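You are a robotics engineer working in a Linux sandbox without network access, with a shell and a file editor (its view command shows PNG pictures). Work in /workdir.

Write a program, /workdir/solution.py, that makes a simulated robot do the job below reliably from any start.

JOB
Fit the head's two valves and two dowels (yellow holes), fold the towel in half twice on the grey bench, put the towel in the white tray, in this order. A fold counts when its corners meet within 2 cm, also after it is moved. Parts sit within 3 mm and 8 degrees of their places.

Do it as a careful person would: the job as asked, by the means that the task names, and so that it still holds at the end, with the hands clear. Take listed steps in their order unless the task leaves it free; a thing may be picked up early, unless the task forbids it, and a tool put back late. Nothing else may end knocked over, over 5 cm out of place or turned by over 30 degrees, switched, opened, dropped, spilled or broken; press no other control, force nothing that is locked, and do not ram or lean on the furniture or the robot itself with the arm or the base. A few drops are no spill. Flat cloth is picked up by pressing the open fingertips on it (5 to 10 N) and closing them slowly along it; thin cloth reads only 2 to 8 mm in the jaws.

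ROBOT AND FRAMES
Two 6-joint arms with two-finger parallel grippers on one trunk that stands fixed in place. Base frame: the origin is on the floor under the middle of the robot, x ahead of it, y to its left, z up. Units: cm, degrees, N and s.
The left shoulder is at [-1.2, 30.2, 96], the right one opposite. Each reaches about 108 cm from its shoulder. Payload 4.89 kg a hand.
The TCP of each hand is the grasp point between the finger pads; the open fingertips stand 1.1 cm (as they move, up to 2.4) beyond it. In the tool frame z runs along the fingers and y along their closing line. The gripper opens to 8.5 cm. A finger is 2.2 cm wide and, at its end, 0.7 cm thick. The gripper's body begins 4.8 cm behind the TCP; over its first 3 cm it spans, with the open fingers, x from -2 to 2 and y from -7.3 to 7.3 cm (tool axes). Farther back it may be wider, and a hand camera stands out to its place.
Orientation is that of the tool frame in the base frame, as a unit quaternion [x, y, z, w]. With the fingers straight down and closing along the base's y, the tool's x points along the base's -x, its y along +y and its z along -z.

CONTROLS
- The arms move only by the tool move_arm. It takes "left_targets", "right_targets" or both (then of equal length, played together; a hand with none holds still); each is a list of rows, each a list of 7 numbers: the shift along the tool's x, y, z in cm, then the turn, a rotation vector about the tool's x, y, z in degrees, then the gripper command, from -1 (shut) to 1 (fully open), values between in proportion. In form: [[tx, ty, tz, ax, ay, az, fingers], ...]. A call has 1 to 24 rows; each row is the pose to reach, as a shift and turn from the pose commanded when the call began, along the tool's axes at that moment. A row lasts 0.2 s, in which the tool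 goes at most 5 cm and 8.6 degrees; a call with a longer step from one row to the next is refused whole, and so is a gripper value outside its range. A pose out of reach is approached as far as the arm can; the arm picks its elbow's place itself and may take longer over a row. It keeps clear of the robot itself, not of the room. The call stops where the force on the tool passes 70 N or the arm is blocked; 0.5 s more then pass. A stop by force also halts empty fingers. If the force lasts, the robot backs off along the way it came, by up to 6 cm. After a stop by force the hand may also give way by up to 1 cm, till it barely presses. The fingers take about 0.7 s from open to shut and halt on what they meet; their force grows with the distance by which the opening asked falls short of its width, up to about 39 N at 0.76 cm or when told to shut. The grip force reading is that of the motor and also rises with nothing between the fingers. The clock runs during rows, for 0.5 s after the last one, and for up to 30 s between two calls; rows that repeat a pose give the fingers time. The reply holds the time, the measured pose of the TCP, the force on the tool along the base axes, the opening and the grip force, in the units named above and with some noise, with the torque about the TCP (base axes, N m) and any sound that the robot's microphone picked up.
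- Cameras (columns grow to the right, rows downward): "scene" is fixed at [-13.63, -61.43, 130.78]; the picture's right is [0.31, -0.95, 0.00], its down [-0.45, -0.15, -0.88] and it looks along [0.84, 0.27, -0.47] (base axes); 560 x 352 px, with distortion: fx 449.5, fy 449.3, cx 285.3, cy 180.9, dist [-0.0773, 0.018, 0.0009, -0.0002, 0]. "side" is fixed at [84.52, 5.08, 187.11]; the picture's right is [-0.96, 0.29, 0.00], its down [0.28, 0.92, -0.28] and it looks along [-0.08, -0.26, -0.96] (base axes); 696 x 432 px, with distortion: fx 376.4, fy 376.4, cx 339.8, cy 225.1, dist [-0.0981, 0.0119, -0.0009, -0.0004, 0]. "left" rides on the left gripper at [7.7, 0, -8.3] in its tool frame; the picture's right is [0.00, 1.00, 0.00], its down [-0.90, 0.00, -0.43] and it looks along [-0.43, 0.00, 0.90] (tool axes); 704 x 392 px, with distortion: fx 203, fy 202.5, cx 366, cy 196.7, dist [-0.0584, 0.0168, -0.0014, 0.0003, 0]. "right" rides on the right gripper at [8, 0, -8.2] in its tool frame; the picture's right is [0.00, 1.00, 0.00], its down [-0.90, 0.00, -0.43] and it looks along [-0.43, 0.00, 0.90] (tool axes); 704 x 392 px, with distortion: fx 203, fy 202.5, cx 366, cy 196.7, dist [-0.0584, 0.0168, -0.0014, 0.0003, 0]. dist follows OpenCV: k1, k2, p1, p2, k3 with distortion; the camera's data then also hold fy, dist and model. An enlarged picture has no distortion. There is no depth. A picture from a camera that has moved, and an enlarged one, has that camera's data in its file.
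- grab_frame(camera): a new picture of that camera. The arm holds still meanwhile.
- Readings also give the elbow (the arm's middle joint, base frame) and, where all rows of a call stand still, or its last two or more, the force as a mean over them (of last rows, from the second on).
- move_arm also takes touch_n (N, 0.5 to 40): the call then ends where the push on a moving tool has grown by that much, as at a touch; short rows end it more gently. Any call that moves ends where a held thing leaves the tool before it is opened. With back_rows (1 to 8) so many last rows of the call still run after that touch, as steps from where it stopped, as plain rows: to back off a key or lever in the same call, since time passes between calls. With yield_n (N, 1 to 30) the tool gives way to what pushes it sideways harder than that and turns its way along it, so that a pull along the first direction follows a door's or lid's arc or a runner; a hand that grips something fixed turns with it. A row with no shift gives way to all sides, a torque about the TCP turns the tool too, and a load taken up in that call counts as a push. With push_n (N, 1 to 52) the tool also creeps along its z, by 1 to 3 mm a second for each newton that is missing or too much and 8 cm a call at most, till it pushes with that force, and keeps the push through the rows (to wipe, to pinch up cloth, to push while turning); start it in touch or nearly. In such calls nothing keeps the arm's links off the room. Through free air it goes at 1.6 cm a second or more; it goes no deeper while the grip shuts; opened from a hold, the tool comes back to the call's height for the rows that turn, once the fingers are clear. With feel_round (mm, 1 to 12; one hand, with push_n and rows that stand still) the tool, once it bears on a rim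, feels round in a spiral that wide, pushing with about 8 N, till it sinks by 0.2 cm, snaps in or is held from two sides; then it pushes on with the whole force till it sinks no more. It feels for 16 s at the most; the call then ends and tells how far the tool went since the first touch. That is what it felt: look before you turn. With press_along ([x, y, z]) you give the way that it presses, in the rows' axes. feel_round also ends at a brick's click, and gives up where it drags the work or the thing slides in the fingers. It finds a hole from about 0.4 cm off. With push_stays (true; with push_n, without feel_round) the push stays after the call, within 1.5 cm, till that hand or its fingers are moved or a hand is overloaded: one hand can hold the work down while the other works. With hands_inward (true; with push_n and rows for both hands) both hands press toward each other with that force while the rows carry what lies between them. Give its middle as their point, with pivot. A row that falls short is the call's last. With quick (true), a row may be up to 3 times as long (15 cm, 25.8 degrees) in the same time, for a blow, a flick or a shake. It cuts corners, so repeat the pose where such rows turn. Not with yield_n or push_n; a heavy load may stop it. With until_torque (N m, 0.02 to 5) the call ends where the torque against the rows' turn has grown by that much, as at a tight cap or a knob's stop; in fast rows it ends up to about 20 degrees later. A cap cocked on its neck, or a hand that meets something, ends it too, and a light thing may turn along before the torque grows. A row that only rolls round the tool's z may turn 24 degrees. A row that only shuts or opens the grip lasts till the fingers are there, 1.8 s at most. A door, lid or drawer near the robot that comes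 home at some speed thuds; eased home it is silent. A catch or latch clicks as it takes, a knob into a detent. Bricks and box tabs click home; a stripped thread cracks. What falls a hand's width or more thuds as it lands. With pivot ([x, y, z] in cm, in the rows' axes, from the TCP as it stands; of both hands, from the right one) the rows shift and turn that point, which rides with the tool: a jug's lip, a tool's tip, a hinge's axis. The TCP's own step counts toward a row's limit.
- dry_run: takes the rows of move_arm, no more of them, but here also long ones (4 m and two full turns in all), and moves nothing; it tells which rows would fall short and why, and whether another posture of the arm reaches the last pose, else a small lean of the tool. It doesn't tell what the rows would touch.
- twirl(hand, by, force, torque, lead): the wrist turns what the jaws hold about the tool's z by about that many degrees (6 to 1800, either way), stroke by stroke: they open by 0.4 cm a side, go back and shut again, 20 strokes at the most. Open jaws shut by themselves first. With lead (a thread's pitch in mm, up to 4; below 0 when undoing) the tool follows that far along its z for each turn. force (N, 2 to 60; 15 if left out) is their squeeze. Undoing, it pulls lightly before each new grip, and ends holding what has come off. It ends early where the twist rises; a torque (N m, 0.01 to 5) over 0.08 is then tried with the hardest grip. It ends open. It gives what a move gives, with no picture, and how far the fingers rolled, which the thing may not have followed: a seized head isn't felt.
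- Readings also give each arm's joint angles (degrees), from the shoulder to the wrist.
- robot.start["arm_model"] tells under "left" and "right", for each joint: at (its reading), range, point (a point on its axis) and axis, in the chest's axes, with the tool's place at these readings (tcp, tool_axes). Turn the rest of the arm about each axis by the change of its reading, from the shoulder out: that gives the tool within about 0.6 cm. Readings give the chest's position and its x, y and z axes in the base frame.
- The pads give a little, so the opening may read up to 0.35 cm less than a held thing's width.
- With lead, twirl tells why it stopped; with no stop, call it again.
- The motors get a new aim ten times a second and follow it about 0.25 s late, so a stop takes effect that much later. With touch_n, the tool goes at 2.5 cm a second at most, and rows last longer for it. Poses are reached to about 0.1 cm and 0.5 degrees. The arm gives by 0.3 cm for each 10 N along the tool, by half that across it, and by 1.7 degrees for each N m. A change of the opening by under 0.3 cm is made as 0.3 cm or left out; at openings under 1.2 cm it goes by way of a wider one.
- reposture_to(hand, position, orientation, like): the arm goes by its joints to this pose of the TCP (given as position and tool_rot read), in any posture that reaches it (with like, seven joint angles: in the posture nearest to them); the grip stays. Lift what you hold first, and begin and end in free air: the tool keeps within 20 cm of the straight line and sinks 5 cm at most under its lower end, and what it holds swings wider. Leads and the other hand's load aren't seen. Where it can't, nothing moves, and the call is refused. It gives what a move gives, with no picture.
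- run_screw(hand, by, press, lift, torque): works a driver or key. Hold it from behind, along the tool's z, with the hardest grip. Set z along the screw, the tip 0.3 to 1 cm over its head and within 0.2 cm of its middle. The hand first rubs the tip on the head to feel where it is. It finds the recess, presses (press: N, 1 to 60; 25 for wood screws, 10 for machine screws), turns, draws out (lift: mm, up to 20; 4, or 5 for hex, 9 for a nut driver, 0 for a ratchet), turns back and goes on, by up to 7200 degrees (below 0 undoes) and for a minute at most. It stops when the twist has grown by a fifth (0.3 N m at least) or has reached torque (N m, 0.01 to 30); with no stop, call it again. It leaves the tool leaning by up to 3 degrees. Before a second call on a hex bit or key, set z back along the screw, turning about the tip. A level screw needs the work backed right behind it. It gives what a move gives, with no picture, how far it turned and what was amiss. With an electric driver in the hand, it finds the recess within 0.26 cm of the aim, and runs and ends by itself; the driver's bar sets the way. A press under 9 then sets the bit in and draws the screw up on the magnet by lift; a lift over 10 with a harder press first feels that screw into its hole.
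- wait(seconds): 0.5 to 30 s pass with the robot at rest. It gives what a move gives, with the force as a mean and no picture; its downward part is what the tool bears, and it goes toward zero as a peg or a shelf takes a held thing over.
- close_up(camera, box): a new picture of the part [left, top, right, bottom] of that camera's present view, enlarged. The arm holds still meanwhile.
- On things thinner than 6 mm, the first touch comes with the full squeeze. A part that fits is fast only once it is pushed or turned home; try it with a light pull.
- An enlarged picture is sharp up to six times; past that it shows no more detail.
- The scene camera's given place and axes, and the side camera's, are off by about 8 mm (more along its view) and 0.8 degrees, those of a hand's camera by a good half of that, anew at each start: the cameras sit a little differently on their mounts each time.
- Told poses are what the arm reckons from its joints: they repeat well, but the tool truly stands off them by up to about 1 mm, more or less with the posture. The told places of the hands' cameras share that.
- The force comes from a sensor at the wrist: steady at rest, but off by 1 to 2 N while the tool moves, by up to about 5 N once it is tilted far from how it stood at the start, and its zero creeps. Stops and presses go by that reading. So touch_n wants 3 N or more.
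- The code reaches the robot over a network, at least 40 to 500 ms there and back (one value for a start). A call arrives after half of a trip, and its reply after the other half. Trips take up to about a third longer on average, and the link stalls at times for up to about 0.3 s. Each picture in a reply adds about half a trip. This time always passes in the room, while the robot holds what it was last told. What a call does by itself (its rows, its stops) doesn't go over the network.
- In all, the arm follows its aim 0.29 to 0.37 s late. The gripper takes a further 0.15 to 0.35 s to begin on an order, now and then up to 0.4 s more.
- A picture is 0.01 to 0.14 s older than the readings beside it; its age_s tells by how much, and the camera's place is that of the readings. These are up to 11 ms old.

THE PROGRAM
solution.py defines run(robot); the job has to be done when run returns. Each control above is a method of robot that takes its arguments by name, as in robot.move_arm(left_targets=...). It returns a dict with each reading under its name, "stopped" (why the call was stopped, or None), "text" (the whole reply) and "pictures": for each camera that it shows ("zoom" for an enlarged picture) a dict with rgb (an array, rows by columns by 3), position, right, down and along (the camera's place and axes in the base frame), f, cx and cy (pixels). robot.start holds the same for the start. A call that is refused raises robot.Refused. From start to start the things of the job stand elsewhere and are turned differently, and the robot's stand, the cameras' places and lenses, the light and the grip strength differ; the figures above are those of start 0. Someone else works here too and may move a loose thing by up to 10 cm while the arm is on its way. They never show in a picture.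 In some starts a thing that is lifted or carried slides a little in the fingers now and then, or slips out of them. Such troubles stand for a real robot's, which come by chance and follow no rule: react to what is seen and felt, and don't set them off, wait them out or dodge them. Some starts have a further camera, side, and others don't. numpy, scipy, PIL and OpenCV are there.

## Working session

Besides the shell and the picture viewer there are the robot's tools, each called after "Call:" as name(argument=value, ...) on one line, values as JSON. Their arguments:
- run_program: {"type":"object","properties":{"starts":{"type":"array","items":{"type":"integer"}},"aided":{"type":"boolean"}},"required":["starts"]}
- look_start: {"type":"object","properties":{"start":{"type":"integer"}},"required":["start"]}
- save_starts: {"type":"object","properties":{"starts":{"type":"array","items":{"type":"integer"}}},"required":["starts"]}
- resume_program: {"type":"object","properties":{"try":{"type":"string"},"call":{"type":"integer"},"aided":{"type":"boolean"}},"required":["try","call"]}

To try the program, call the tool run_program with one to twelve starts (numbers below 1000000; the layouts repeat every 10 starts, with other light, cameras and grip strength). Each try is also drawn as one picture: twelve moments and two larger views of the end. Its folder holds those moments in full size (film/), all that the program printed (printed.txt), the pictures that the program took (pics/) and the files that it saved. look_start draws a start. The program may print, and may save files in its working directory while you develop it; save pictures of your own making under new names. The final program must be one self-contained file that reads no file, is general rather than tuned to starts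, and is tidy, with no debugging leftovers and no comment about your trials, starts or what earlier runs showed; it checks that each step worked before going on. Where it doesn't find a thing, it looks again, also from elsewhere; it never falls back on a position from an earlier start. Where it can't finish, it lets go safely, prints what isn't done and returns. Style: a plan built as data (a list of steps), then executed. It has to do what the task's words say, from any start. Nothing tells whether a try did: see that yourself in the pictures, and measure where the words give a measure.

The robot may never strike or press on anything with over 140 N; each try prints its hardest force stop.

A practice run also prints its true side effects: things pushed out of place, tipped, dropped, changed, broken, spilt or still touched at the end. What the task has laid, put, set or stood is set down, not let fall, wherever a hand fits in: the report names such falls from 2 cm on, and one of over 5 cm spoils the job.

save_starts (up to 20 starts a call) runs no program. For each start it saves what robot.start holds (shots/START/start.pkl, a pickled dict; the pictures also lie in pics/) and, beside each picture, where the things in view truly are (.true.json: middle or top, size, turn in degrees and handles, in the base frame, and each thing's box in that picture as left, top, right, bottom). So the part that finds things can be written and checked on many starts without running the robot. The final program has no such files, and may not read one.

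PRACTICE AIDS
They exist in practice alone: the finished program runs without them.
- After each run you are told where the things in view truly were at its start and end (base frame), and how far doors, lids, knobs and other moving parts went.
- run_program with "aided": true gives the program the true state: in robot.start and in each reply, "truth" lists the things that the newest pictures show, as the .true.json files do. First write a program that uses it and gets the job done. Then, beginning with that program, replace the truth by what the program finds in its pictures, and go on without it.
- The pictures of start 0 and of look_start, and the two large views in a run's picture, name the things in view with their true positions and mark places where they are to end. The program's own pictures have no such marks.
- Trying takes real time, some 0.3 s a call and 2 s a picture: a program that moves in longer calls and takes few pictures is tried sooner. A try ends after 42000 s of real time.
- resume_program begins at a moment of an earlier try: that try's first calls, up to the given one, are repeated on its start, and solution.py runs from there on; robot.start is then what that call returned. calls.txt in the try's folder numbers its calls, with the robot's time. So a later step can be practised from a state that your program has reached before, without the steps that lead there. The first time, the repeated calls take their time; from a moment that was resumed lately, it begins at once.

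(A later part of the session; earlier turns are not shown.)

```bash
cd /workdir && ls src dev | head -120 && cat src/84_towel.py
```

```text
dev:
84_hanging.py
base0.py
cache
cal0.py
cal015.pkl
cal028.pkl
carry.sh
cfeat.py
choice.py
common.py
crop.py
d23.py
dbg.py
dowels.py
e1.py
e10.py
e11.py
e12.py
e13.py
e14.py
e15.py
e16.py
e17.py
e18.py
e19.py
e2.py
e20.py
e21.py
e22.py
e23.py
e24.py
e25.py
e26.py
e27.py
e28.py
e29.py
e3.py
e30.py
e31.py
e32.py
e33.py
e34.py
e35.py
e36.py
e37.py
e38.py
e39.py
e4.py
e40.py
e41.py
e42.py
e43.py
e44.py
e45.py
e46.py
e47.py
e48.py
e5.py
e6.py
e7.py
e8.py
e9.py
ed.py
fake.py
folds.py
lg.sh
lib.py
model0.py
mont.py
old_84_flipped.txt
old_84_rimbrush.txt
p1.py
packets.py
parts.pkl
pk.py
res.sh
room0.py
show.py
src_ctx7
src_ctx8
src_ctx9
states.py
stow.sh
stows.py
sum.sh
taken.py
truths.py

src:
10_geometry.py
20_arm.py
30_view.py
40_rig.py
50_head.py
52_boxes.py
54_parts.py
56_scene.py
60_fitting.py
70_cloth.py
80_folding.py
84_towel.py
90_plan.py
# ---------------------------------------------------------------- folding the towel

TOWEL_VIEWS = (((20, -8), 0), ((0, 25), 45), ((0, 0), 150))
TURNED_PINCHES = (0, 30, -30, 60, -60, 180, 150, -150)
FROM_SIDE = 2.3
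FAIRLY_OPEN, LEAST_PROMISE = 0.5, 0.005
# By the number of folds: the length of the edge to take next, the towel's depth behind that edge,
# how far behind it the fingers press to slide the towel, how far it then juts over the bench,
# and how far from the bench's front edge the opposite one should come to lie when it is trailed.
Shape = namedtuple("Shape", "edge depth press overhang trailed")
SHAPES = (Shape(TOWEL_WIDTH, TOWEL_LENGTH, 6.0, 2.0, 6.7),
          Shape(TOWEL_LENGTH / 2, TOWEL_WIDTH, TOWEL_WIDTH / 2, 2.3, 6.4),
          Shape(TOWEL_WIDTH / 2, TOWEL_LENGTH / 2, TOWEL_LENGTH / 4, 2.2, None))


def look_at_towel(scene, place=None, level=CLOTH):
    """Notes the towel's outline as the right camera shows it from three sides."""
    rig, views = scene.rig, []
    rig.travel(LEFT, REST[LEFT])
    middle = at_height(find_heap(scene.look_round()).middle if place is None else place, BENCH)
    for lean, yaw in TOWEL_VIEWS[::1 if rig.pose(RIGHT)[5] < 75 else -1]:
        choices = [(length(more), rig.facing(RIGHT, middle, 45 - more[0] / 2, np.add(lean, more), yaw, (0.0, -0.25)))
                   for more in itertools.product(range(0, 26, 5), range(0, -41, -10))]
        rig.travel(RIGHT, rig.first_free(RIGHT, choices, FULL_OPENING, 2.0), opening=0.0)
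        views.append(rig.zoom(RIGHT, middle, 26))
    scene.towel = Outline(scene.blotted(views, "head", "pipe"), level)
    tw(rig)
    return scene.towel


def corner_spot(corner, way, from_side=FROM_SIDE):
    """Where to pinch at a corner for the edge that leaves it anticlockwise (1) or clockwise (-1)."""
    along, body = corner.inward - 45 * way, corner.inward + 45 * way
    return corner.tip + from_side * heading(along) + PINCH_INSET * heading(body), along + 180


def corner_spots(outline, corner, other, way):
    """The spots at two corners. Where an open towel is too narrow, they lie near the hem of the flap that is folded in."""
    missing = (TOWEL_WIDTH - outline.run(corner, other, way)) * (outline.openness > FAIRLY_OPEN)
    ends = ((corner, way), (other, -way))
    folded = np.array([(1.01 - outline.hem_share(end.index, 0, -15 * along)) ** 2 for end, along in ends])
    insets = np.clip(missing * folded / folded.sum() - FROM_SIDE, FROM_SIDE, 4.2)
    return [corner_spot(*end, inset) for end, inset in zip(ends, insets)]


def genuine(outline, corner):
    """The chance that a corner of the outline is one of the towel's own, which lie flat and have hung lowest."""
    behind = min(corner.tip[0] - outline.extreme(180)[0], 15)
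    odds = np.exp(4 * outline.hem_share(corner.index, -4, 4) + 0.05 * min(corner.reach, 8) - 0.09 * behind - 1.6)
    return odds / (1 + odds)


def hem_likeness(outline, corner, run, bar):
    """How much the outline from a corner on, for this run and in about the bar's direction, looks like a short hem."""
    passed = outline.indices(corner.index, 0, run)
    breadth, depth = (max(np.ptp(outline.points @ line), TOWEL_WIDTH) for line in (bar, cross(UP, bar)))
    gaps = np.clip(0.9 - outline.hem[passed], 0, 1).sum() / outline.PER_CM
    notches = np.clip(-outline.bend[passed] - 15, 0, 180).sum() / outline.PER_CM
    in_front = np.clip(-np.sign(run) * bar[1], 0, 1) * np.interp(outline.openness, (0.38, 0.48), (0, 1))
    flaws = max((TOWEL_WIDTH - abs(run)) / 20, (abs(run) - TOWEL_WIDTH) / 5) + gaps / 12 + notches / 100
    return np.exp(1.2 * in_front + np.clip((depth - breadth) / 4, -1.5, 1.5) - flaws)


def edge_spots(outline, corner, way, corners):
    """Pairs of spots at a corner and far along an edge from it, each with its promise of spanning a short hem."""
    pairs = []
    others = [(outline.run(corner, other, way), genuine(outline, other), other) for other in corners]
    for run in range(13, 28, 2):
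        point, along = fit_line(outline.stretch(corner.index, way * run - 2, way * run + 2))
        place = point + PINCH_INSET * cross(UP, along)
        worth = 0.15 + 0.35 * outline.hem_share(corner.index, way * run - 2, way * run + 2)
        worth *= run / TOWEL_WIDTH * np.exp(-outline.roughness(circle(place, [0.5, 1.0, 1.5])).mean())
        pairs.append((run + FROM_SIDE, worth, corner_spot(corner, way), (place, bearing(way * along))))
    for run, chance, other in others:
        pairs.append((run, 0.4 * run / TOWEL_WIDTH + chance ** 2, *corner_spots(outline, corner, other, way)))
    for run, worth, first, second in pairs:
        if length(second[0] - first[0]) > 8.5 and run < TOWEL_WIDTH + 8:
            worth *= genuine(outline, corner) * np.prod([1 - chance for at, chance, _ in others if 0 < at < run])
            yield worth * hem_likeness(outline, corner, way * run, unit(second[0] - first[0])), first, second


def pinch_spots(outline, doubt):
    """Spots for the hands, the best first; with doubt, chance has a say. One hand alone is the last resort."""
    corners = sorted(outline.corners(), key=lambda corner: -genuine(outline, corner))
    pairs = [pair for corner in corners for way in (1, -1) for pair in edge_spots(outline, corner, way, corners)]
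    for promise, *spots in sorted(pairs, key=lambda pair: -pair[0] * np.random.lognormal(0.0, doubt))[:12]:
        if promise > LEAST_PROMISE:
            note("promise", None, 100 * promise)
            yield dict(zip((RIGHT, LEFT), sorted(spots, key=lambda spot: spot[0] @ heading(125))))
    for corner in corners:
        yield {RIGHT: corner_spot(corner, 1)}
    for toward in range(0, 360, 45):
        yield {RIGHT: (outline.extreme(toward) - 4.0 * heading(toward), toward + 90)}


def lane_middle(rig):
    """The y along which the towel is laid out, beside the head."""
    return max(-9.0, *(rig.obstacles[name].corners()[:, 1].max() + TOWEL_WIDTH / 2 + 3 for name in ("head", "pipe")))


def laying(y, span, hanging, lying, dip=3.0):
    """Stations that hang the towel before the bench, brush its hem over the edge and lay this much of it down."""
    way = [(-4, -2), (-4, dip), (7 + dip, dip), (5 + lying, lying - 2.5), (5.5 + lying, lying + 2)]
    return [np.array([FRONT + x, y, BENCH + hanging - down, 0.0, span]) for x, down in way]


def lifting(grasp, y, hanging):
    """Stations that bring the towel past the head and lift it clear of the bench."""
    start = grasp.station
    way = [np.r_[start[:2], max(start[2], BENCH + 10), start[3:]]]
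    if start[1] < y - 15:
        way = [np.r_[start[0], passed, BENCH + 25, start[3:]] for passed in (start[1], y - 5)]
    return [*way, np.r_[FRONT + 8, y, BENCH + hanging + 4, 0.0, start[4]]]


def hem_is_caught(grasp):
    """Whether the cameras of both hands show cloth over the bench's front edge."""
    if len(grasp.poses) < 2:
        return False
    chart = Chart((FRONT - 1.0, BENCH_LOW[1]), (FRONT + 0.5, BENCH_HIGH[1]), 4)
    blue = [chart.draw(view, blueness(view), CLOTH) for view in map(grasp.rig.look, SIDES)]
    note("hem", None, (np.min(blue, axis=0) > 0.1).sum() / 16)
    tw(grasp.rig)
    return (np.min(blue, axis=0) > 0.1).sum() > chart.scale ** 2


def lay_out(grasp, hanging, lay_flat=False):
    """Lifts the towel, draws it taut between the hands, trails it onto the bench and lets go of it."""
    y = lane_middle(grasp.rig)
    if len(grasp.poses) == 1:
        hanging = np.hypot(TOWEL_LENGTH, TOWEL_WIDTH) - PINCH_INSET
    grasp.go(*lifting(grasp, y, hanging), step=2)
    span = grasp.station[4]
    if len(grasp.poses) == 2 and span + 1.6 < grasp.draw_taut() < TOWEL_WIDTH - 2 * FROM_SIDE - 0.5 and lay_flat:
        any(grasp.untwist(hand) for hand in SIDES)
    HOOK("hanging")
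    grasp.go(*laying(y, max(grasp.station[4] - 0.5, 0.0), hanging, 18, 5.0)[:3])
    for _ in range(4):
        if not hem_is_caught(grasp):
            break
        grasp.go(grasp.station + [1.5, 0, 1.0, 0, 0], step=0.7)
    for far in np.arange(FRONT + 37, FRONT + 20, -4):
        end = grasp.station + min(far - grasp.station[0], grasp.station[2] - BENCH - 4.5) * np.array([1, 0, -1, 0, 0])
        way = [end, np.r_[end[:2], BENCH + 4.5, end[3:]]]
        if grasp.plan([*way, way[-1] + [0, 0, 8, 0, 0]]):
            break
    grasp.go(*way)
    open_hands(grasp.rig, grasp.poses, 4.0)
    grasp.go(grasp.station + [0, 0, 8, 0, 0])


def near_edge(outline):
    """The left and right corner of the spread towel's near edge."""
    if outline.openness < 0.45:
        raise Setback("the towel does not lie open")
    corners = [corner for corner in outline.corners() if corner.askew < 20 and not -1.2 < corner.tip[0] - FRONT < 0.3]
    note("corners", None, outline.openness, [(c.tip[:2], round(c.inward), float(c.reach)) for c in outline.corners()])
    for left, right in itertools.permutations(corners, 2):
        edge = right.tip - left.tip
        askew = max(abs(wrap(corner.inward - bearing(edge) - angle)) for corner, angle in ((left, 45), (right, 135)))
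        if (min(left.reach, right.reach) > 5 and abs(length(edge) - TOWEL_WIDTH) < 1.0 and askew < 10
                and outline.run(left, right, 1) < TOWEL_WIDTH + 3 and abs(wrap(bearing(edge) + 90)) < 45):
            return left.tip, right.tip
    raise Setback("the towel's near edge does not lie flat")


def packet(outline, shape, facing):
    """The corners of the folded towel, if it is neat and has this shape behind the side that faces this way."""
    corners = outline.quadrangle(facing)
    sides = np.roll(corners, -1, axis=0) - corners
    excess = np.linalg.norm(sides, axis=1) - [shape.edge, shape.depth] * 2
    ragged = np.max([(outline.points - corner) @ cross(unit(side), UP) for corner, side in zip(corners, sides)], axis=0)
    note("packet", None, corners[:, :2], excess, ragged.min(), ragged.max(), outline.rumpled())
    if any(excess > [0.6, 1.15] * 2) or excess.min() < -1.3 or np.abs(ragged).max() > 1.3 or outline.rumpled() > 3.0:
        raise Setback("the towel's corners do not meet")
    return corners


def check_towel(scene, folds):
    """The left and right corner of the edge to take next, if the towel lies as it should with so many folds."""
    outline = scene.towel or look_at_towel(scene)
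    scene.folds = None
    corners = packet(outline, SHAPES[folds], scene.facing) if folds else near_edge(outline)
    scene.folds = folds
    return corners[:2]


def spread(scene):
    """Pinches the towel at a corner and far along its edge, and lays it out so that the opposite edge lies flat."""
    rig, outline = scene.rig, scene.towel or look_at_towel(scene)
    for name in ("loose", "towel"):
        rig.obstacles.pop(name, None)
    scene.towel, scene.spreads = None, scene.spreads + 1
    y, hanging = lane_middle(rig), TOWEL_LENGTH - PINCH_HEM
    for spots in pinch_spots(outline, np.clip(0.3 * (scene.spreads - 3), 0.0, 0.8)):
        poses = pinch_poses(rig, spots, PINCH_OPENING, TURNED_PINCHES)
        note("spots", None, spots, poses)
        grasp = poses and Grasp(rig, poses, spots)
        if grasp and grasp.plan(lifting(grasp, y, hanging)):
            break
    else:
        raise Setback("the hands cannot get at the towel")
    pinch_up(rig, outline, poses)
    lay_out(Grasp(rig, spots=spots), hanging, outline.openness > FAIRLY_OPEN)
    look_at_towel(scene, (78.0, y))
    check_towel(scene, 0)
    scene.spreads = 0


def edge_to_take(scene, folds):
    if scene.folds != folds:
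        raise Undone("the towel has to be laid out anew")
    return check_towel(scene, folds)


def take_edge(scene, left, right, grips):
    """Slides the edge between two corners over the bench's front edge and grips it, each hand at its y and yaw."""
    rig, outline, shape = scene.rig, scene.towel, SHAPES[scene.folds]
    y, inward = lane_middle(rig), wrap(bearing(right - left) + 90)
    scene.towel = None
    if scene.folds:
        goals = [(FRONT + 17, y + 2)] * (abs(inward) > 25) + [(FRONT - shape.overhang + shape.press, y)]
        slide(rig, outline, (left + right) / 2 + shape.press * heading(inward), goals, -inward)
    else:
        goals = [(FRONT - shape.overhang, y + side * length(right - left) / 2) for side in (1, -1)]
        slide_by_corners(rig, outline, (left, right), at_height(goals, CLOTH), shape.press)
    scene.facing = 180
    take_overhang(rig, {hand: (y + aside, yaw) for hand, (aside, yaw) in grips.items()})
    HOOK("taken")
    scene.folds = None


def edge_poses(left, right, span, inset, height):
    """The hands' poses over the edge between two corners."""
    along = heading(bearing(right - left))
    middle = at_height((left + right) / 2 + inset * cross(UP, along), BENCH + height)
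    return {hand: edge_pose(middle - side * span / 2 * along, 0.0, LAYING_LEAN, -side * TOED_IN)
            for hand, side in SIDES.items()}


def align_left_camera(rig, left, right):
    """Corrects the left camera's place by a corner that the right one has measured."""
    rig.travel(RIGHT, REST[RIGHT])
    rig.travel(LEFT, edge_poses(left, right, TOWEL_WIDTH - 2 * FROM_SIDE, 6.5, 7.0)[LEFT], opening=0.0)
    view = rig.look(LEFT)
    outline, outward = Outline([view]), bearing(left - right) + 45
    error = left - outline.squared(outline.extreme(outward), outward)
    if length(error) < 2.0:
        rig.mounts[LEFT][:3] += error @ view.axes
    rig.travel(LEFT, REST[LEFT])
    note("left mount", None, rig.mounts[LEFT])


def lower_corners(rig):
    """The left and right corner of the edge that lies below the hands."""
    left, right = (Outline([rig.look(hand)]) for hand in (LEFT, RIGHT))
    tips = left.extreme(135), right.extreme(225)
    outward = bearing(tips[0] - tips[1]) + 90
    return np.array([left.squared(tips[0], outward - 45), right.squared(tips[1], outward + 45)])


def bend(grasp, shape, span, earlier):
    """Trails the hanging towel onto the bench and turns back over it where that bends it in its middle.

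    Gives the corners of the edge that then lies below the hands, or None if it does not lie well.
    """
    rig, y, held = grasp.rig, lane_middle(grasp.rig), shape.overhang - EDGE_GAP
    way = laying(y, span, shape.depth - held, shape.depth / 2)
    grasp.go(grasp.station + [3, 0, 10, 0, 0], way[0] + [6, 0, 0, 0, 0], *way[:2], lean=25)
    grasp.go(*way[2:4], lean=25, step=1.0)
    outline = Outline([rig.look(RIGHT)])
    ahead = outline.squared(outline.extreme(225), 225)[0] - FRONT - shape.trailed
    note("ahead", None, ahead)
    if abs(ahead) > 4.5:
        return None
    expected = at_height([(FRONT + 5 + ahead - earlier, y + side * shape.edge / 2) for side in (1, -1)], CLOTH)
    grasp.go(way[4] + [ahead - earlier, 0, 0, 0, 0], lean=25, step=1.0)
    grasp.follow(edge_poses(*expected, span, held + 5.5, 7.0), step=1.0)
    tips = lower_corners(rig)
    note("tips", None, tips)
    tw(rig)
    return tips if np.abs(tips - expected).max() < 6.0 and abs(length(tips[0] - tips[1]) - shape.edge) < 2.0 else None


def turn_over(rig, folds, span):
    """Lays the held towel's lower edge down and the held edge onto it. Gives the corners that then meet.

    Where the lower edge is drawn away as the upper one comes, the towel is bent anew, with an earlier turn.
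    """
    grasp, shape, earlier = Grasp(rig), SHAPES[folds], 0.0
    inset = shape.overhang - EDGE_GAP
    for allowed in (1.0, 1.2, 1.5, 1.8):
        tips = bend(grasp, shape, span, earlier)
        if tips is None:
            continue
        grasp.follow(edge_poses(*tips, span, inset + 1.4, 3.0), edge_poses(*tips, span, inset, 1.5), step=0.5)
        nearest = [Outline([rig.look(hand)]).extreme(180)[0] for hand in (LEFT, RIGHT)]
        drawn = np.clip(tips[:, 0] - nearest, 0, 3).mean()
        note("drawn", None, drawn)
        tw(rig)
        if drawn < allowed:
            break
        earlier += 1.0
    else:
        raise Setback("the towel's lower edge does not lie where it should")
    open_hands(rig, SIDES, 1.3)
    grasp.follow(*({hand: shifted(pose, back) for hand, pose in grasp.poses.items()}
                   for back in ((-4, 0, 0.5), (-7, 0, 5))), step=0.7)
    return tips


def fold(scene, folds):
    """Takes an edge of the towel that has so many folds, and brings it onto the opposite one."""
    left, right = edge_to_take(scene, folds)
    if not folds:
        align_left_camera(scene.rig, left, right)
    span = length(right - left) - 2 * FROM_SIDE
    take_edge(scene, left, right, {hand: (side * span / 2, -side * TOED_IN) for hand, side in SIDES.items()})
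    tips = turn_over(scene.rig, folds, span)
    scene.facing = 90
    look_at_towel(scene, tips.mean(axis=0) + [SHAPES[folds].depth / 4, 0, 0])
    check_towel(scene, folds + 1)


# ---------------------------------------------------------------- putting the towel away

CARRIED = SHAPES[2].depth - SHAPES[2].overhang + EDGE_GAP
LAID = (TRAY_SIZE[0] - SHAPES[2].depth) / 2 + CARRIED - 1.5
OFF_MIDDLE, DRAWBAR = 1.4, 12.5
TOWING, OVER_RIM = 2.5, 7.0


def towing_pose(rig, place, height, way, wished=0):
    """The pose, this high over the bench, of the hand that draws the towel this way, tilted about as wished."""
    place = at_height(place, BENCH + height)
    choices = [(abs(tilt - wished) + 3 * abs(toe),
                make_pose(place, tilt * heading(way) + toe * heading(way + 90), way + 90))
               for tilt in range(-40, 41, 5) for toe in range(-16, 25, 2)]
    return rig.first_free(RIGHT, choices, 2.0, min(1.5, (height - Tray.FLOOR) / 3))


def over_tray(rig, beyond, height):
    """The pose of the carrying hand this far past the tray's left rim."""
    tray = rig.obstacles["tray"]
    way = wrap(2 * (tray.yaw + 90)) / 2 - 90
    return towing_pose(rig, tray.middle + (beyond - TRAY_SIZE[0] / 2) * heading(way) + 0.3 * heading(way + 90), height, way, -10)


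def carry(rig, poses, step):
    rig.move(RIGHT, *poses, step=step)
    note("carry", None, poses[-1], rig.opening(RIGHT))
    check_hold(rig, [RIGHT])


def way_to_rim(rig):
    """Poses that swing the towel round on the bench by its held end, and tow it up to the tray's left rim."""
    pivot, end = rig.pose(RIGHT)[:2] + [DRAWBAR + 0.8, 0], over_tray(rig, -12, OVER_RIM)[:2] + [2, 0]
    angles = np.linspace(180, bearing(end - pivot) % 360, 14)
    places = [pivot + (DRAWBAR + 0.1 * k) * heading(angle)[:2] for k, angle in enumerate(angles)]
    poses = [towing_pose(rig, place, TOWING, angle, -30) for place, angle in zip(places, angles)]
    return [*poses, towing_pose(rig, end, 5.0, angles[-1], -15), over_tray(rig, -2, OVER_RIM)]


def bring_to_rim(rig):
    """Brings the hanging towel up to the tray's left rim, anew if the tray is no longer where it was."""
    for _ in range(3):
        carry(rig, way_to_rim(rig), 0.8)
        tray = rig.obstacles["tray"]
        shown = Edges([rig.look(RIGHT)], tray.middle, 0.2).agreement(tray)
        note("tray", None, shown)
        if sorted(shown)[1] > 0.2:
            return
        views = []
        for beyond in (16, 7, -2, -22):
            carry(rig, [over_tray(rig, beyond, CARRIED + 10)], 1.3)
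            views.append(rig.look(RIGHT))
        rig.obstacles["tray"] = find_tray(views) or tray
        note("refound", None, tray.middle, rig.obstacles["tray"].middle, rig.obstacles["tray"].yaw)
    raise Setback("the tray is not to be seen")


def stow(scene):
    """Takes the folded towel by its short closed side and draws it over the rim into the tray."""
    rig = scene.rig
    take_edge(scene, *edge_to_take(scene, 2), {RIGHT: (-OFF_MIDDLE, -90)})
    bring_to_rim(rig)
    carry(rig, [over_tray(rig, *spot) for spot in ((4, OVER_RIM), (9, 6.2), (13, 5), (17, 3.8), (LAID, 2.2))], 1.0)
    rig.grip(RIGHT, 1.6)
    carry(rig, [over_tray(rig, *spot) for spot in ((LAID + 1, 3.4), (LAID + 2, 3.9), (LAID + 2, 8.4))], 0.7)
    tray = rig.obstacles["tray"]
    corners = packet(look_at_towel(scene, tray.middle, CLOTH + Tray.FLOOR + 0.4), SHAPES[2], -90)
    if (np.abs((corners - tray.middle) @ tray.axes) > tray.half).any():
        raise Setback("the towel does not lie within the tray")


def put_towel_down(scene):
    """Gets the hands clear after a setback, and lays the towel on the bench if they still hold it."""
    rig = scene.rig
    rig.stand(RIGHT, 3)
    free = [hand for hand in (LEFT, RIGHT) if not holds_cloth(rig, hand)]
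    for hand in free:
        for _ in range(2):
            if rig.pose(hand)[2] < BENCH + 4:
                rig.shift(hand, 2.0 * UP - 5.0 * axes_of(rig.pose(hand))[:, 2], step=1.0)
        if len(free) == 1:
            rig.travel(hand, REST[hand])
    if len(free) < 2:
        scene.towel = scene.folds = None
        lay_out(Grasp(rig), TOWEL_LENGTH - 2.0)
```

```bash
cd /workdir && cat src/80_folding.py && cat src/90_plan.py && cat build.sh
```

```text
# ---------------------------------------------------------------- handling cloth

FRONT = BENCH_LOW[0]
SIDES = {RIGHT: -1, LEFT: 1}
PINCH_OPENING, PINCH_INSET, PINCH_HEM = 4.0, 2.8, 5.7
EDGE_GAP = 0.45
TAKING_LEAN, LAYING_LEAN, TOED_IN = 58, 55, 98
WRIST_STEPS = np.array([*itertools.product((0, -5, 5, -12, 12), (0, -5, 5, -12, 12), (0,)),
                        *itertools.product((0, -8, 8), (0,), (-12, 12))], float)


def station_of(places):
    """The [x, y, z, ahead, span] of the hands at these places: the place between them, the bearing that
    has the left hand on its left and the right hand on its right, and how far the hands are apart."""
    middle = np.mean([place[:3] for place in places.values()], axis=0)
    across = sum(SIDES[hand] * (place[:2] - middle[:2]) for hand, place in places.items())
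    return np.array([*middle, wrap(bearing(across) - 90) if across.any() else 0.0, length(across)])


def pinch_poses(rig, spots, opening, twists):
    """The most upright poses in which the hands pinch with a level closing line, or None.

    Each spot is a place and the bearing, across the closing line, on which the camera is wished.
    The wrists keep room to turn these bearings to the robot's left and right.
    """
    options, ahead = [], station_of({hand: place for hand, (place, _) in spots.items()})[3]
    for hand, (place, outward) in spots.items():
        arm, things, found = rig.arms[hand], rig.surroundings(hand, ["bench", *spots]), []
        place = np.r_[np.clip(place[:2], BENCH_LOW + PINCH_INSET, BENCH_HIGH - PINCH_INSET), place[2]]
        turned = (wrap(ahead + 90 * SIDES[hand] - outward) - ahead) * (len(spots) - 1)
        for twist, pitch in itertools.product(twists, range(-35, 36, 5)):
            pose = arm.unwound(make_pose(place, pitch * heading(outward + twist), outward + twist - 180))
            if (abs(pose[5] + turned) < 180
                    and all(arm.clearance(shifted(pose, rise * UP), opening, things) > 1.0 for rise in (2.0, 5.0, 8.0))
                    and arm.clearance(shifted(pose, 2.0 * UP), opening, [ROOM["bench"]]) > 1.2):
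                cost = pitch ** 2 + (0.3 * wrap(2 * twist)) ** 2 + 200 * (abs(twist) > 90)
                found.append((cost, pose, arm.spheres(pose, opening)))
        options.append(found)
    for choice in sorted(itertools.product(*options), key=lambda choice: sum(option[0] for option in choice)):
        first, last = choice[0][2], choice[-1][2]
        if first is last or (Spheres(first).distance(last[:, :3]) - last[:, 3]).min() > 4.0:
            return {hand: option[1] for hand, option in zip(spots, choice)}
    return None


def holds_cloth(rig, hand):
    return rig.asked[hand] == 0.0 and rig.opening(hand) > 0.09


def check_hold(rig, hands):
    for hand in hands:
        if rig.asked[hand] == 0.0 and not holds_cloth(rig, hand):
            raise Setback(f"the {hand} hand has lost the towel")


def open_hands(rig, hands, opening):
    rig.play({hand: [rig.pose(hand)] for hand in hands}, dict.fromkeys(hands, [opening]))


def check_catch(rig, hands):
    """Lets the towel lie unless each of the hands has caught it."""
    if not all(holds_cloth(rig, hand) for hand in hands):
        open_hands(rig, hands, 1.5)
        raise Setback("the fingers missed the towel")


def press_on(rig, outline, poses, opening):
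    """Sets the open fingertips on the towel at these poses."""
    low = {hand: shifted(pose, 1.1 * abs(axes_of(pose)[2, 0]) * UP + (tip_retreat(opening) - 1.2) * axes_of(pose)[:, 2])
           for hand, pose in poses.items()}
    order = sorted(poses, key=lambda hand: 4 * SIDES[hand] - poses[hand][0])
    if order[0] == LEFT:
        rig.travel(RIGHT, REST[RIGHT])
    for hand in order:
        rig.travel(hand, shifted(low[hand], 5.0 * UP), opening=opening)
    if RIGHT in poses and not outline.still_in(rig.look(RIGHT)):
        raise Setback("the towel has moved")
    rig.move_both({hand: [pose] for hand, pose in low.items()}, step=0.5, touch_n=5)
    for _ in range(3):
        rig.play({hand: [rig.pose(hand)] * 7 for hand in poses}, push_n=7)
        if min(rig.force(hand)[2] for hand in poses) > 5.0:
            break


def pinch_up(rig, outline, poses):
    """Presses the open fingertips on the cloth and closes them slowly."""
    press_on(rig, outline, poses, PINCH_OPENING)
    note("pressed", None, *[(h, rig.pose(h)[2] + tip_retreat(PINCH_OPENING), rig.force(h)) for h in poses])
    widths = np.linspace(PINCH_OPENING, 0.0, 5)[1:]
    rig.play({hand: [rig.pose(hand)] * len(widths) for hand in poses}, dict.fromkeys(poses, widths), push_n=7)
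    note("pinched", None, *[(h, rig.pose(h)[2], rig.force(h), rig.opening(h)) for h in poses])
    check_catch(rig, poses)


def lift_off(rig, hands):
    above = {hand: [shifted(rig.pose(hand), 4 * UP)] for hand in hands}
    if rig.move_both(above):
        rig.move_both(above)


def slide(rig, outline, place, goals, by):
    """Slides the towel under the right hand's fingertips from a place to the goals, turning it on the first leg."""
    def poses(yaw):
        return [make_pose(at_height(spot, CLOTH - tip_retreat(FULL_OPENING)), yaw=yaw + by * (spot is not place))
                for spot in (place, *goals)]

    for yaw in sorted(range(-150, 151, 15), key=lambda yaw: abs(wrap(2 * (yaw + by - 90))) + 0.2 * abs(yaw + by / 2)):
        if all(rig.arms[RIGHT].clearance(pose, FULL_OPENING, rig.surroundings(RIGHT, ["bench"])) > 1.0
               for pose in poses(yaw)):
            break
    else:
        raise Setback("the right hand has no room to slide the towel")
    press_on(rig, outline, {RIGHT: make_pose(at_height(place, CLOTH), yaw=yaw)}, FULL_OPENING)
    for pose in poses(yaw)[1:]:
        rig.move(RIGHT, np.r_[pose[:2], rig.pose(RIGHT)[2], pose[3:]], step=1.0, angle=6, push_n=8)
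    lift_off(rig, [RIGHT])


def slide_by_corners(rig, outline, corners, goals, inset):
    """Slides a left and a right corner of the towel to their goals, with a hand this far behind each."""
    def spots(left, right):
        along = unit(right - left)
        return {hand: (corner + side * 4.0 * along + inset * cross(UP, along), bearing(-side * along))
                for hand, corner, side in ((RIGHT, right, -1), (LEFT, left, 1))}

    for twist in (0, 30, -30, 90, -90):
        first, last = (pinch_poses(rig, spots(*pair), PINCH_OPENING, [twist]) for pair in (corners, goals))
        if first and last:
            break
    else:
        raise Setback("the hands have no room to slide the towel")
    note("corner slide", None, first, last)
    press_on(rig, outline, first, PINCH_OPENING)
    rig.move_both({hand: [rig.pose(hand) + last[hand] - first[hand]] for hand in first}, step=0.7, angle=4, push_n=8)
    lift_off(rig, first)


def edge_pose(place, opening, lean, yaw):
    """The pose for a grip on an edge from the front, with the lower fingertip at the place."""
    pose = make_pose(place, lean * heading(yaw - 90 * np.sign(yaw)), yaw)
    _, across, along = axes_of(pose).T
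    return shifted(pose, tip_retreat(opening) * along + opening / 2 * np.sign(across[2]) * across)


def take_overhang(rig, sides):
    """Scoops up the cloth that juts over the bench's front edge, each hand at its y and yaw, and shuts the jaws."""
    def poses(gap, z, opening):
        return {hand: edge_pose((FRONT - gap, y, z), opening, TAKING_LEAN, yaw) for hand, (y, yaw) in sides.items()}

    for hand, pose in poses(4.5, BENCH - 2.5, 7.0).items():
        rig.travel(hand, pose, opening=7.0)
    way = [poses(EDGE_GAP, BENCH - 2.5, 7.0), poses(EDGE_GAP, BENCH - 0.1, 7.0)]
    rig.move_both({hand: [pose[hand] for pose in way] for hand in sides}, step=1.0)
    widths = [*np.linspace(7.0, 0.0, 8)[1:], 0.0, 0.0, 0.0]
    rig.play({hand: [poses(EDGE_GAP, BENCH + 0.1, width)[hand] for width in widths] for hand in sides},
             dict.fromkeys(sides, widths))
    note("taken", None, *[(h, rig.force(h), rig.opening(h)) for h in sides])
    check_catch(rig, sides)


class Grasp:
    """The hands that hold the towel, both or one, and the yaws at which the cloth between them is not twisted."""

    def __init__(self, rig, poses=None, spots=()):
        self.rig, self.yaws = rig, {}
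        self.poses = poses or {hand: rig.pose(hand) for hand in SIDES if holds_cloth(rig, hand)}
        for hand, pose in self.poses.items():
            outward = spots[hand][1] if len(spots) == 2 else self.station[3] + 90 * SIDES[hand]
            self.yaws[hand] = 90 * SIDES[hand] * (1 if abs(wrap(pose[5] - outward)) < 90 else -1)

    @property
    def station(self):
        return station_of(self.poses)

    def leaning(self, hand, poses, lean):
        """The hand's pose, changed a little if it then leans more nearly as wished or has more room."""
        rig = self.rig
        things = rig.surroundings(hand, ["bench", *poses])
        for other in poses.keys() - {hand}:
            spheres = rig.arms[other].spheres(poses[other], 2.0)
            things += [] if spheres is None else [Spheres(spheres)]
        choices = poses[hand] + np.pad(WRIST_STEPS, ((0, 0), (3, 0)))
        rooms = np.array([rig.arms[hand].clearance(pose, 2.0, things) for pose in choices])
        askew = np.hypot(0.006 * (choices[:, 3] - lean), 0.012 * choices[:, 4]) + 0.02 * np.abs(WRIST_STEPS[:, 2])
        rooms[np.linalg.norm(choices[:, 3:5], axis=1) > 78] = -100.0
        best = np.argmin(4 * np.exp(-rooms / 1.4) + askew)
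        return choices[best], rooms[best]

    def plan(self, stations, lean=0.0):
        """The hands' poses along the stations, or None where they have no room."""
        poses, last, path = dict(self.poses), self.station, []
        for end in stations:
            count = int(np.ceil(max(length((end - last)[[0, 1, 2, 4]]) / 3, abs(end[3] - last[3]) / 10, 1)))
            for station in np.linspace(last, end, count + 1)[1:]:
                for hand in poses:
                    place = station[:3] + SIDES[hand] * station[4] / 2 * heading(station[3] + 90)
                    pose = poses[hand] = make_pose(place, poses[hand][3:5], poses[hand][5] + station[3] - last[3])
                    by = np.clip(wrap(station[3] + self.yaws[hand] - pose[5]), -7, 7)
                    if self.rig.arms[hand].spheres(np.r_[pose[:5], pose[5] + 3 * by], 2.0) is not None:
                        pose[5] += by
                for hand in poses:
                    poses[hand], room = self.leaning(hand, poses, lean)
                    if room < 0.8:
                        note("no room", None, hand, poses, room)
                        return None
                path.append(dict(poses))
                last = station
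        return path

    def go(self, *stations, lean=0.0, step=1.5, **options):
        path = self.plan(stations, lean)
        if path is None:
            raise Setback("the hands have no room to carry the towel")
        self.follow(*path, step=step + 0.01, **options)

    def follow(self, *path, **options):
        self.rig.move_both({hand: [poses[hand] for poses in path] for hand in self.poses}, **options)
        self.poses = {hand: self.rig.pose(hand) for hand in self.poses}
        note("at", None, self.station, *[(h, self.poses[h][3:].round(), self.rig.opening(h)) for h in self.poses])
        check_hold(self.rig, self.poses)

    def pull(self):
        self.rig.play({hand: [self.rig.pose(hand)] * 3 for hand in SIDES})
        return (self.rig.force(RIGHT) - self.rig.force(LEFT))[1] / 2

    def draw_taut(self):
        """Moves the hands apart till the cloth between them pulls, and tells their span."""
        slack, widest = self.pull(), TOWEL_WIDTH - 1.5
        for _ in range(4):
            self.go(np.r_[self.station[:4], widest], step=0.2, touch_n=3)
            if self.station[4] > widest - 0.5 or self.pull() - slack > 1.8:
                break
        note("pull", None, self.station[4])
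        return self.station[4]

    def untwist(self, hand):
        """Turns a hand half round in case it holds a flap the wrong way round. Tells whether that gave more span."""
        span, turned = self.station[4], np.r_[np.zeros(5), 180.0 * SIDES[hand]]
        self.go(self.station - [0, 0, 0, 0, 3.5])
        if any(self.rig.clearance(hand, self.poses[hand] + part * turned, 2.0) < 1.0 for part in np.linspace(0, 1, 19)):
            turned *= 0
        for way in (1, -1):
            self.follow({**self.poses, hand: self.poses[hand] + way * turned})
            self.yaws[hand] += way * turned[5]
            if self.draw_taut() > span - 0.5:
                break
        return self.station[4] > span + 0.5 and way == 1


# ---------------------------------------------------------------- the plan

Step = namedtuple("Step", "name action recovery tries")
PLAN = [Step("set the first valve into its guide", set_valve, back_off, 9),
        Step("press the first valve home", press_home, back_off, 5),
        Step("set the second valve into its guide", set_valve, back_off, 9),
        Step("press the second valve home", press_home, back_off, 5),
        Step("set the first dowel into its hole", set_dowel, back_off, 6),
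        Step("press the first dowel home", press_home, back_off, 5),
        Step("set the second dowel into its hole", set_dowel, back_off, 6),
        Step("press the second dowel home", press_home, back_off, 5),
        Step("spread the towel", spread, put_towel_down, 30),
        Step("fold the towel in half", functools.partial(fold, folds=0), put_towel_down, 14),
        Step("fold the towel in half again", functools.partial(fold, folds=1), put_towel_down, 10),
        Step("put the towel in the tray", stow, put_towel_down, 7)]


def attempt(scene, name, action):
    """Runs an action, and gives what went wrong in it, or None."""
    try:
        action(scene)
    except (Setback, scene.rig.robot.Refused, ValueError, LookupError, cv2.error) as setback:
        print(f"{name}: {setback}")
        note("SETBACK", None, repr(setback), trace(setback))
        return setback
    return None


def execute(scene, plan):
    """Goes through the steps, again where one fails and back where one is undone. Gives those that are not done."""
    index, tries = 0, [step.tries for step in plan]
    while index < len(plan) and tries[index] > 0:
        step = plan[index]
        tries[index] -= 1
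        note("STEP " + step.name)
        setback = attempt(scene, step.name, step.action)
        if setback is None:
            index += 1
            continue
        index -= isinstance(setback, Undone)
        for _ in range(3):
            if attempt(scene, "get clear", step.recovery) is None:
                break
    return plan[index:]


def rest(scene):
    """Lays down a part that is still in the fingers, and takes the hands away from the bench."""
    if scene.held():
        lay_aside(scene)
    for hand, pose in REST.items():
        scene.rig.travel(hand, pose)


def run(robot):
    scene = Scene(Rig(robot))
    attempt(scene, "make room", lambda scene: scene.rig.travel(LEFT, REST[LEFT]))
    left_over = execute(scene, PLAN)
    attempt(scene, "clear the hands", rest)
    for step in left_over:
        print("not done:", step.name)
#!/bin/sh
# build.sh        -> final program;  build.sh eN -> experiment with hooks
cd /workdir
if [ -z "$1" ]; then cat src/*.py > solution.py; else cat src/*.py dev/dbg.py dev/common.py dev/$1.py > solution.py; fi
python3 -m py_compile solution.py
```

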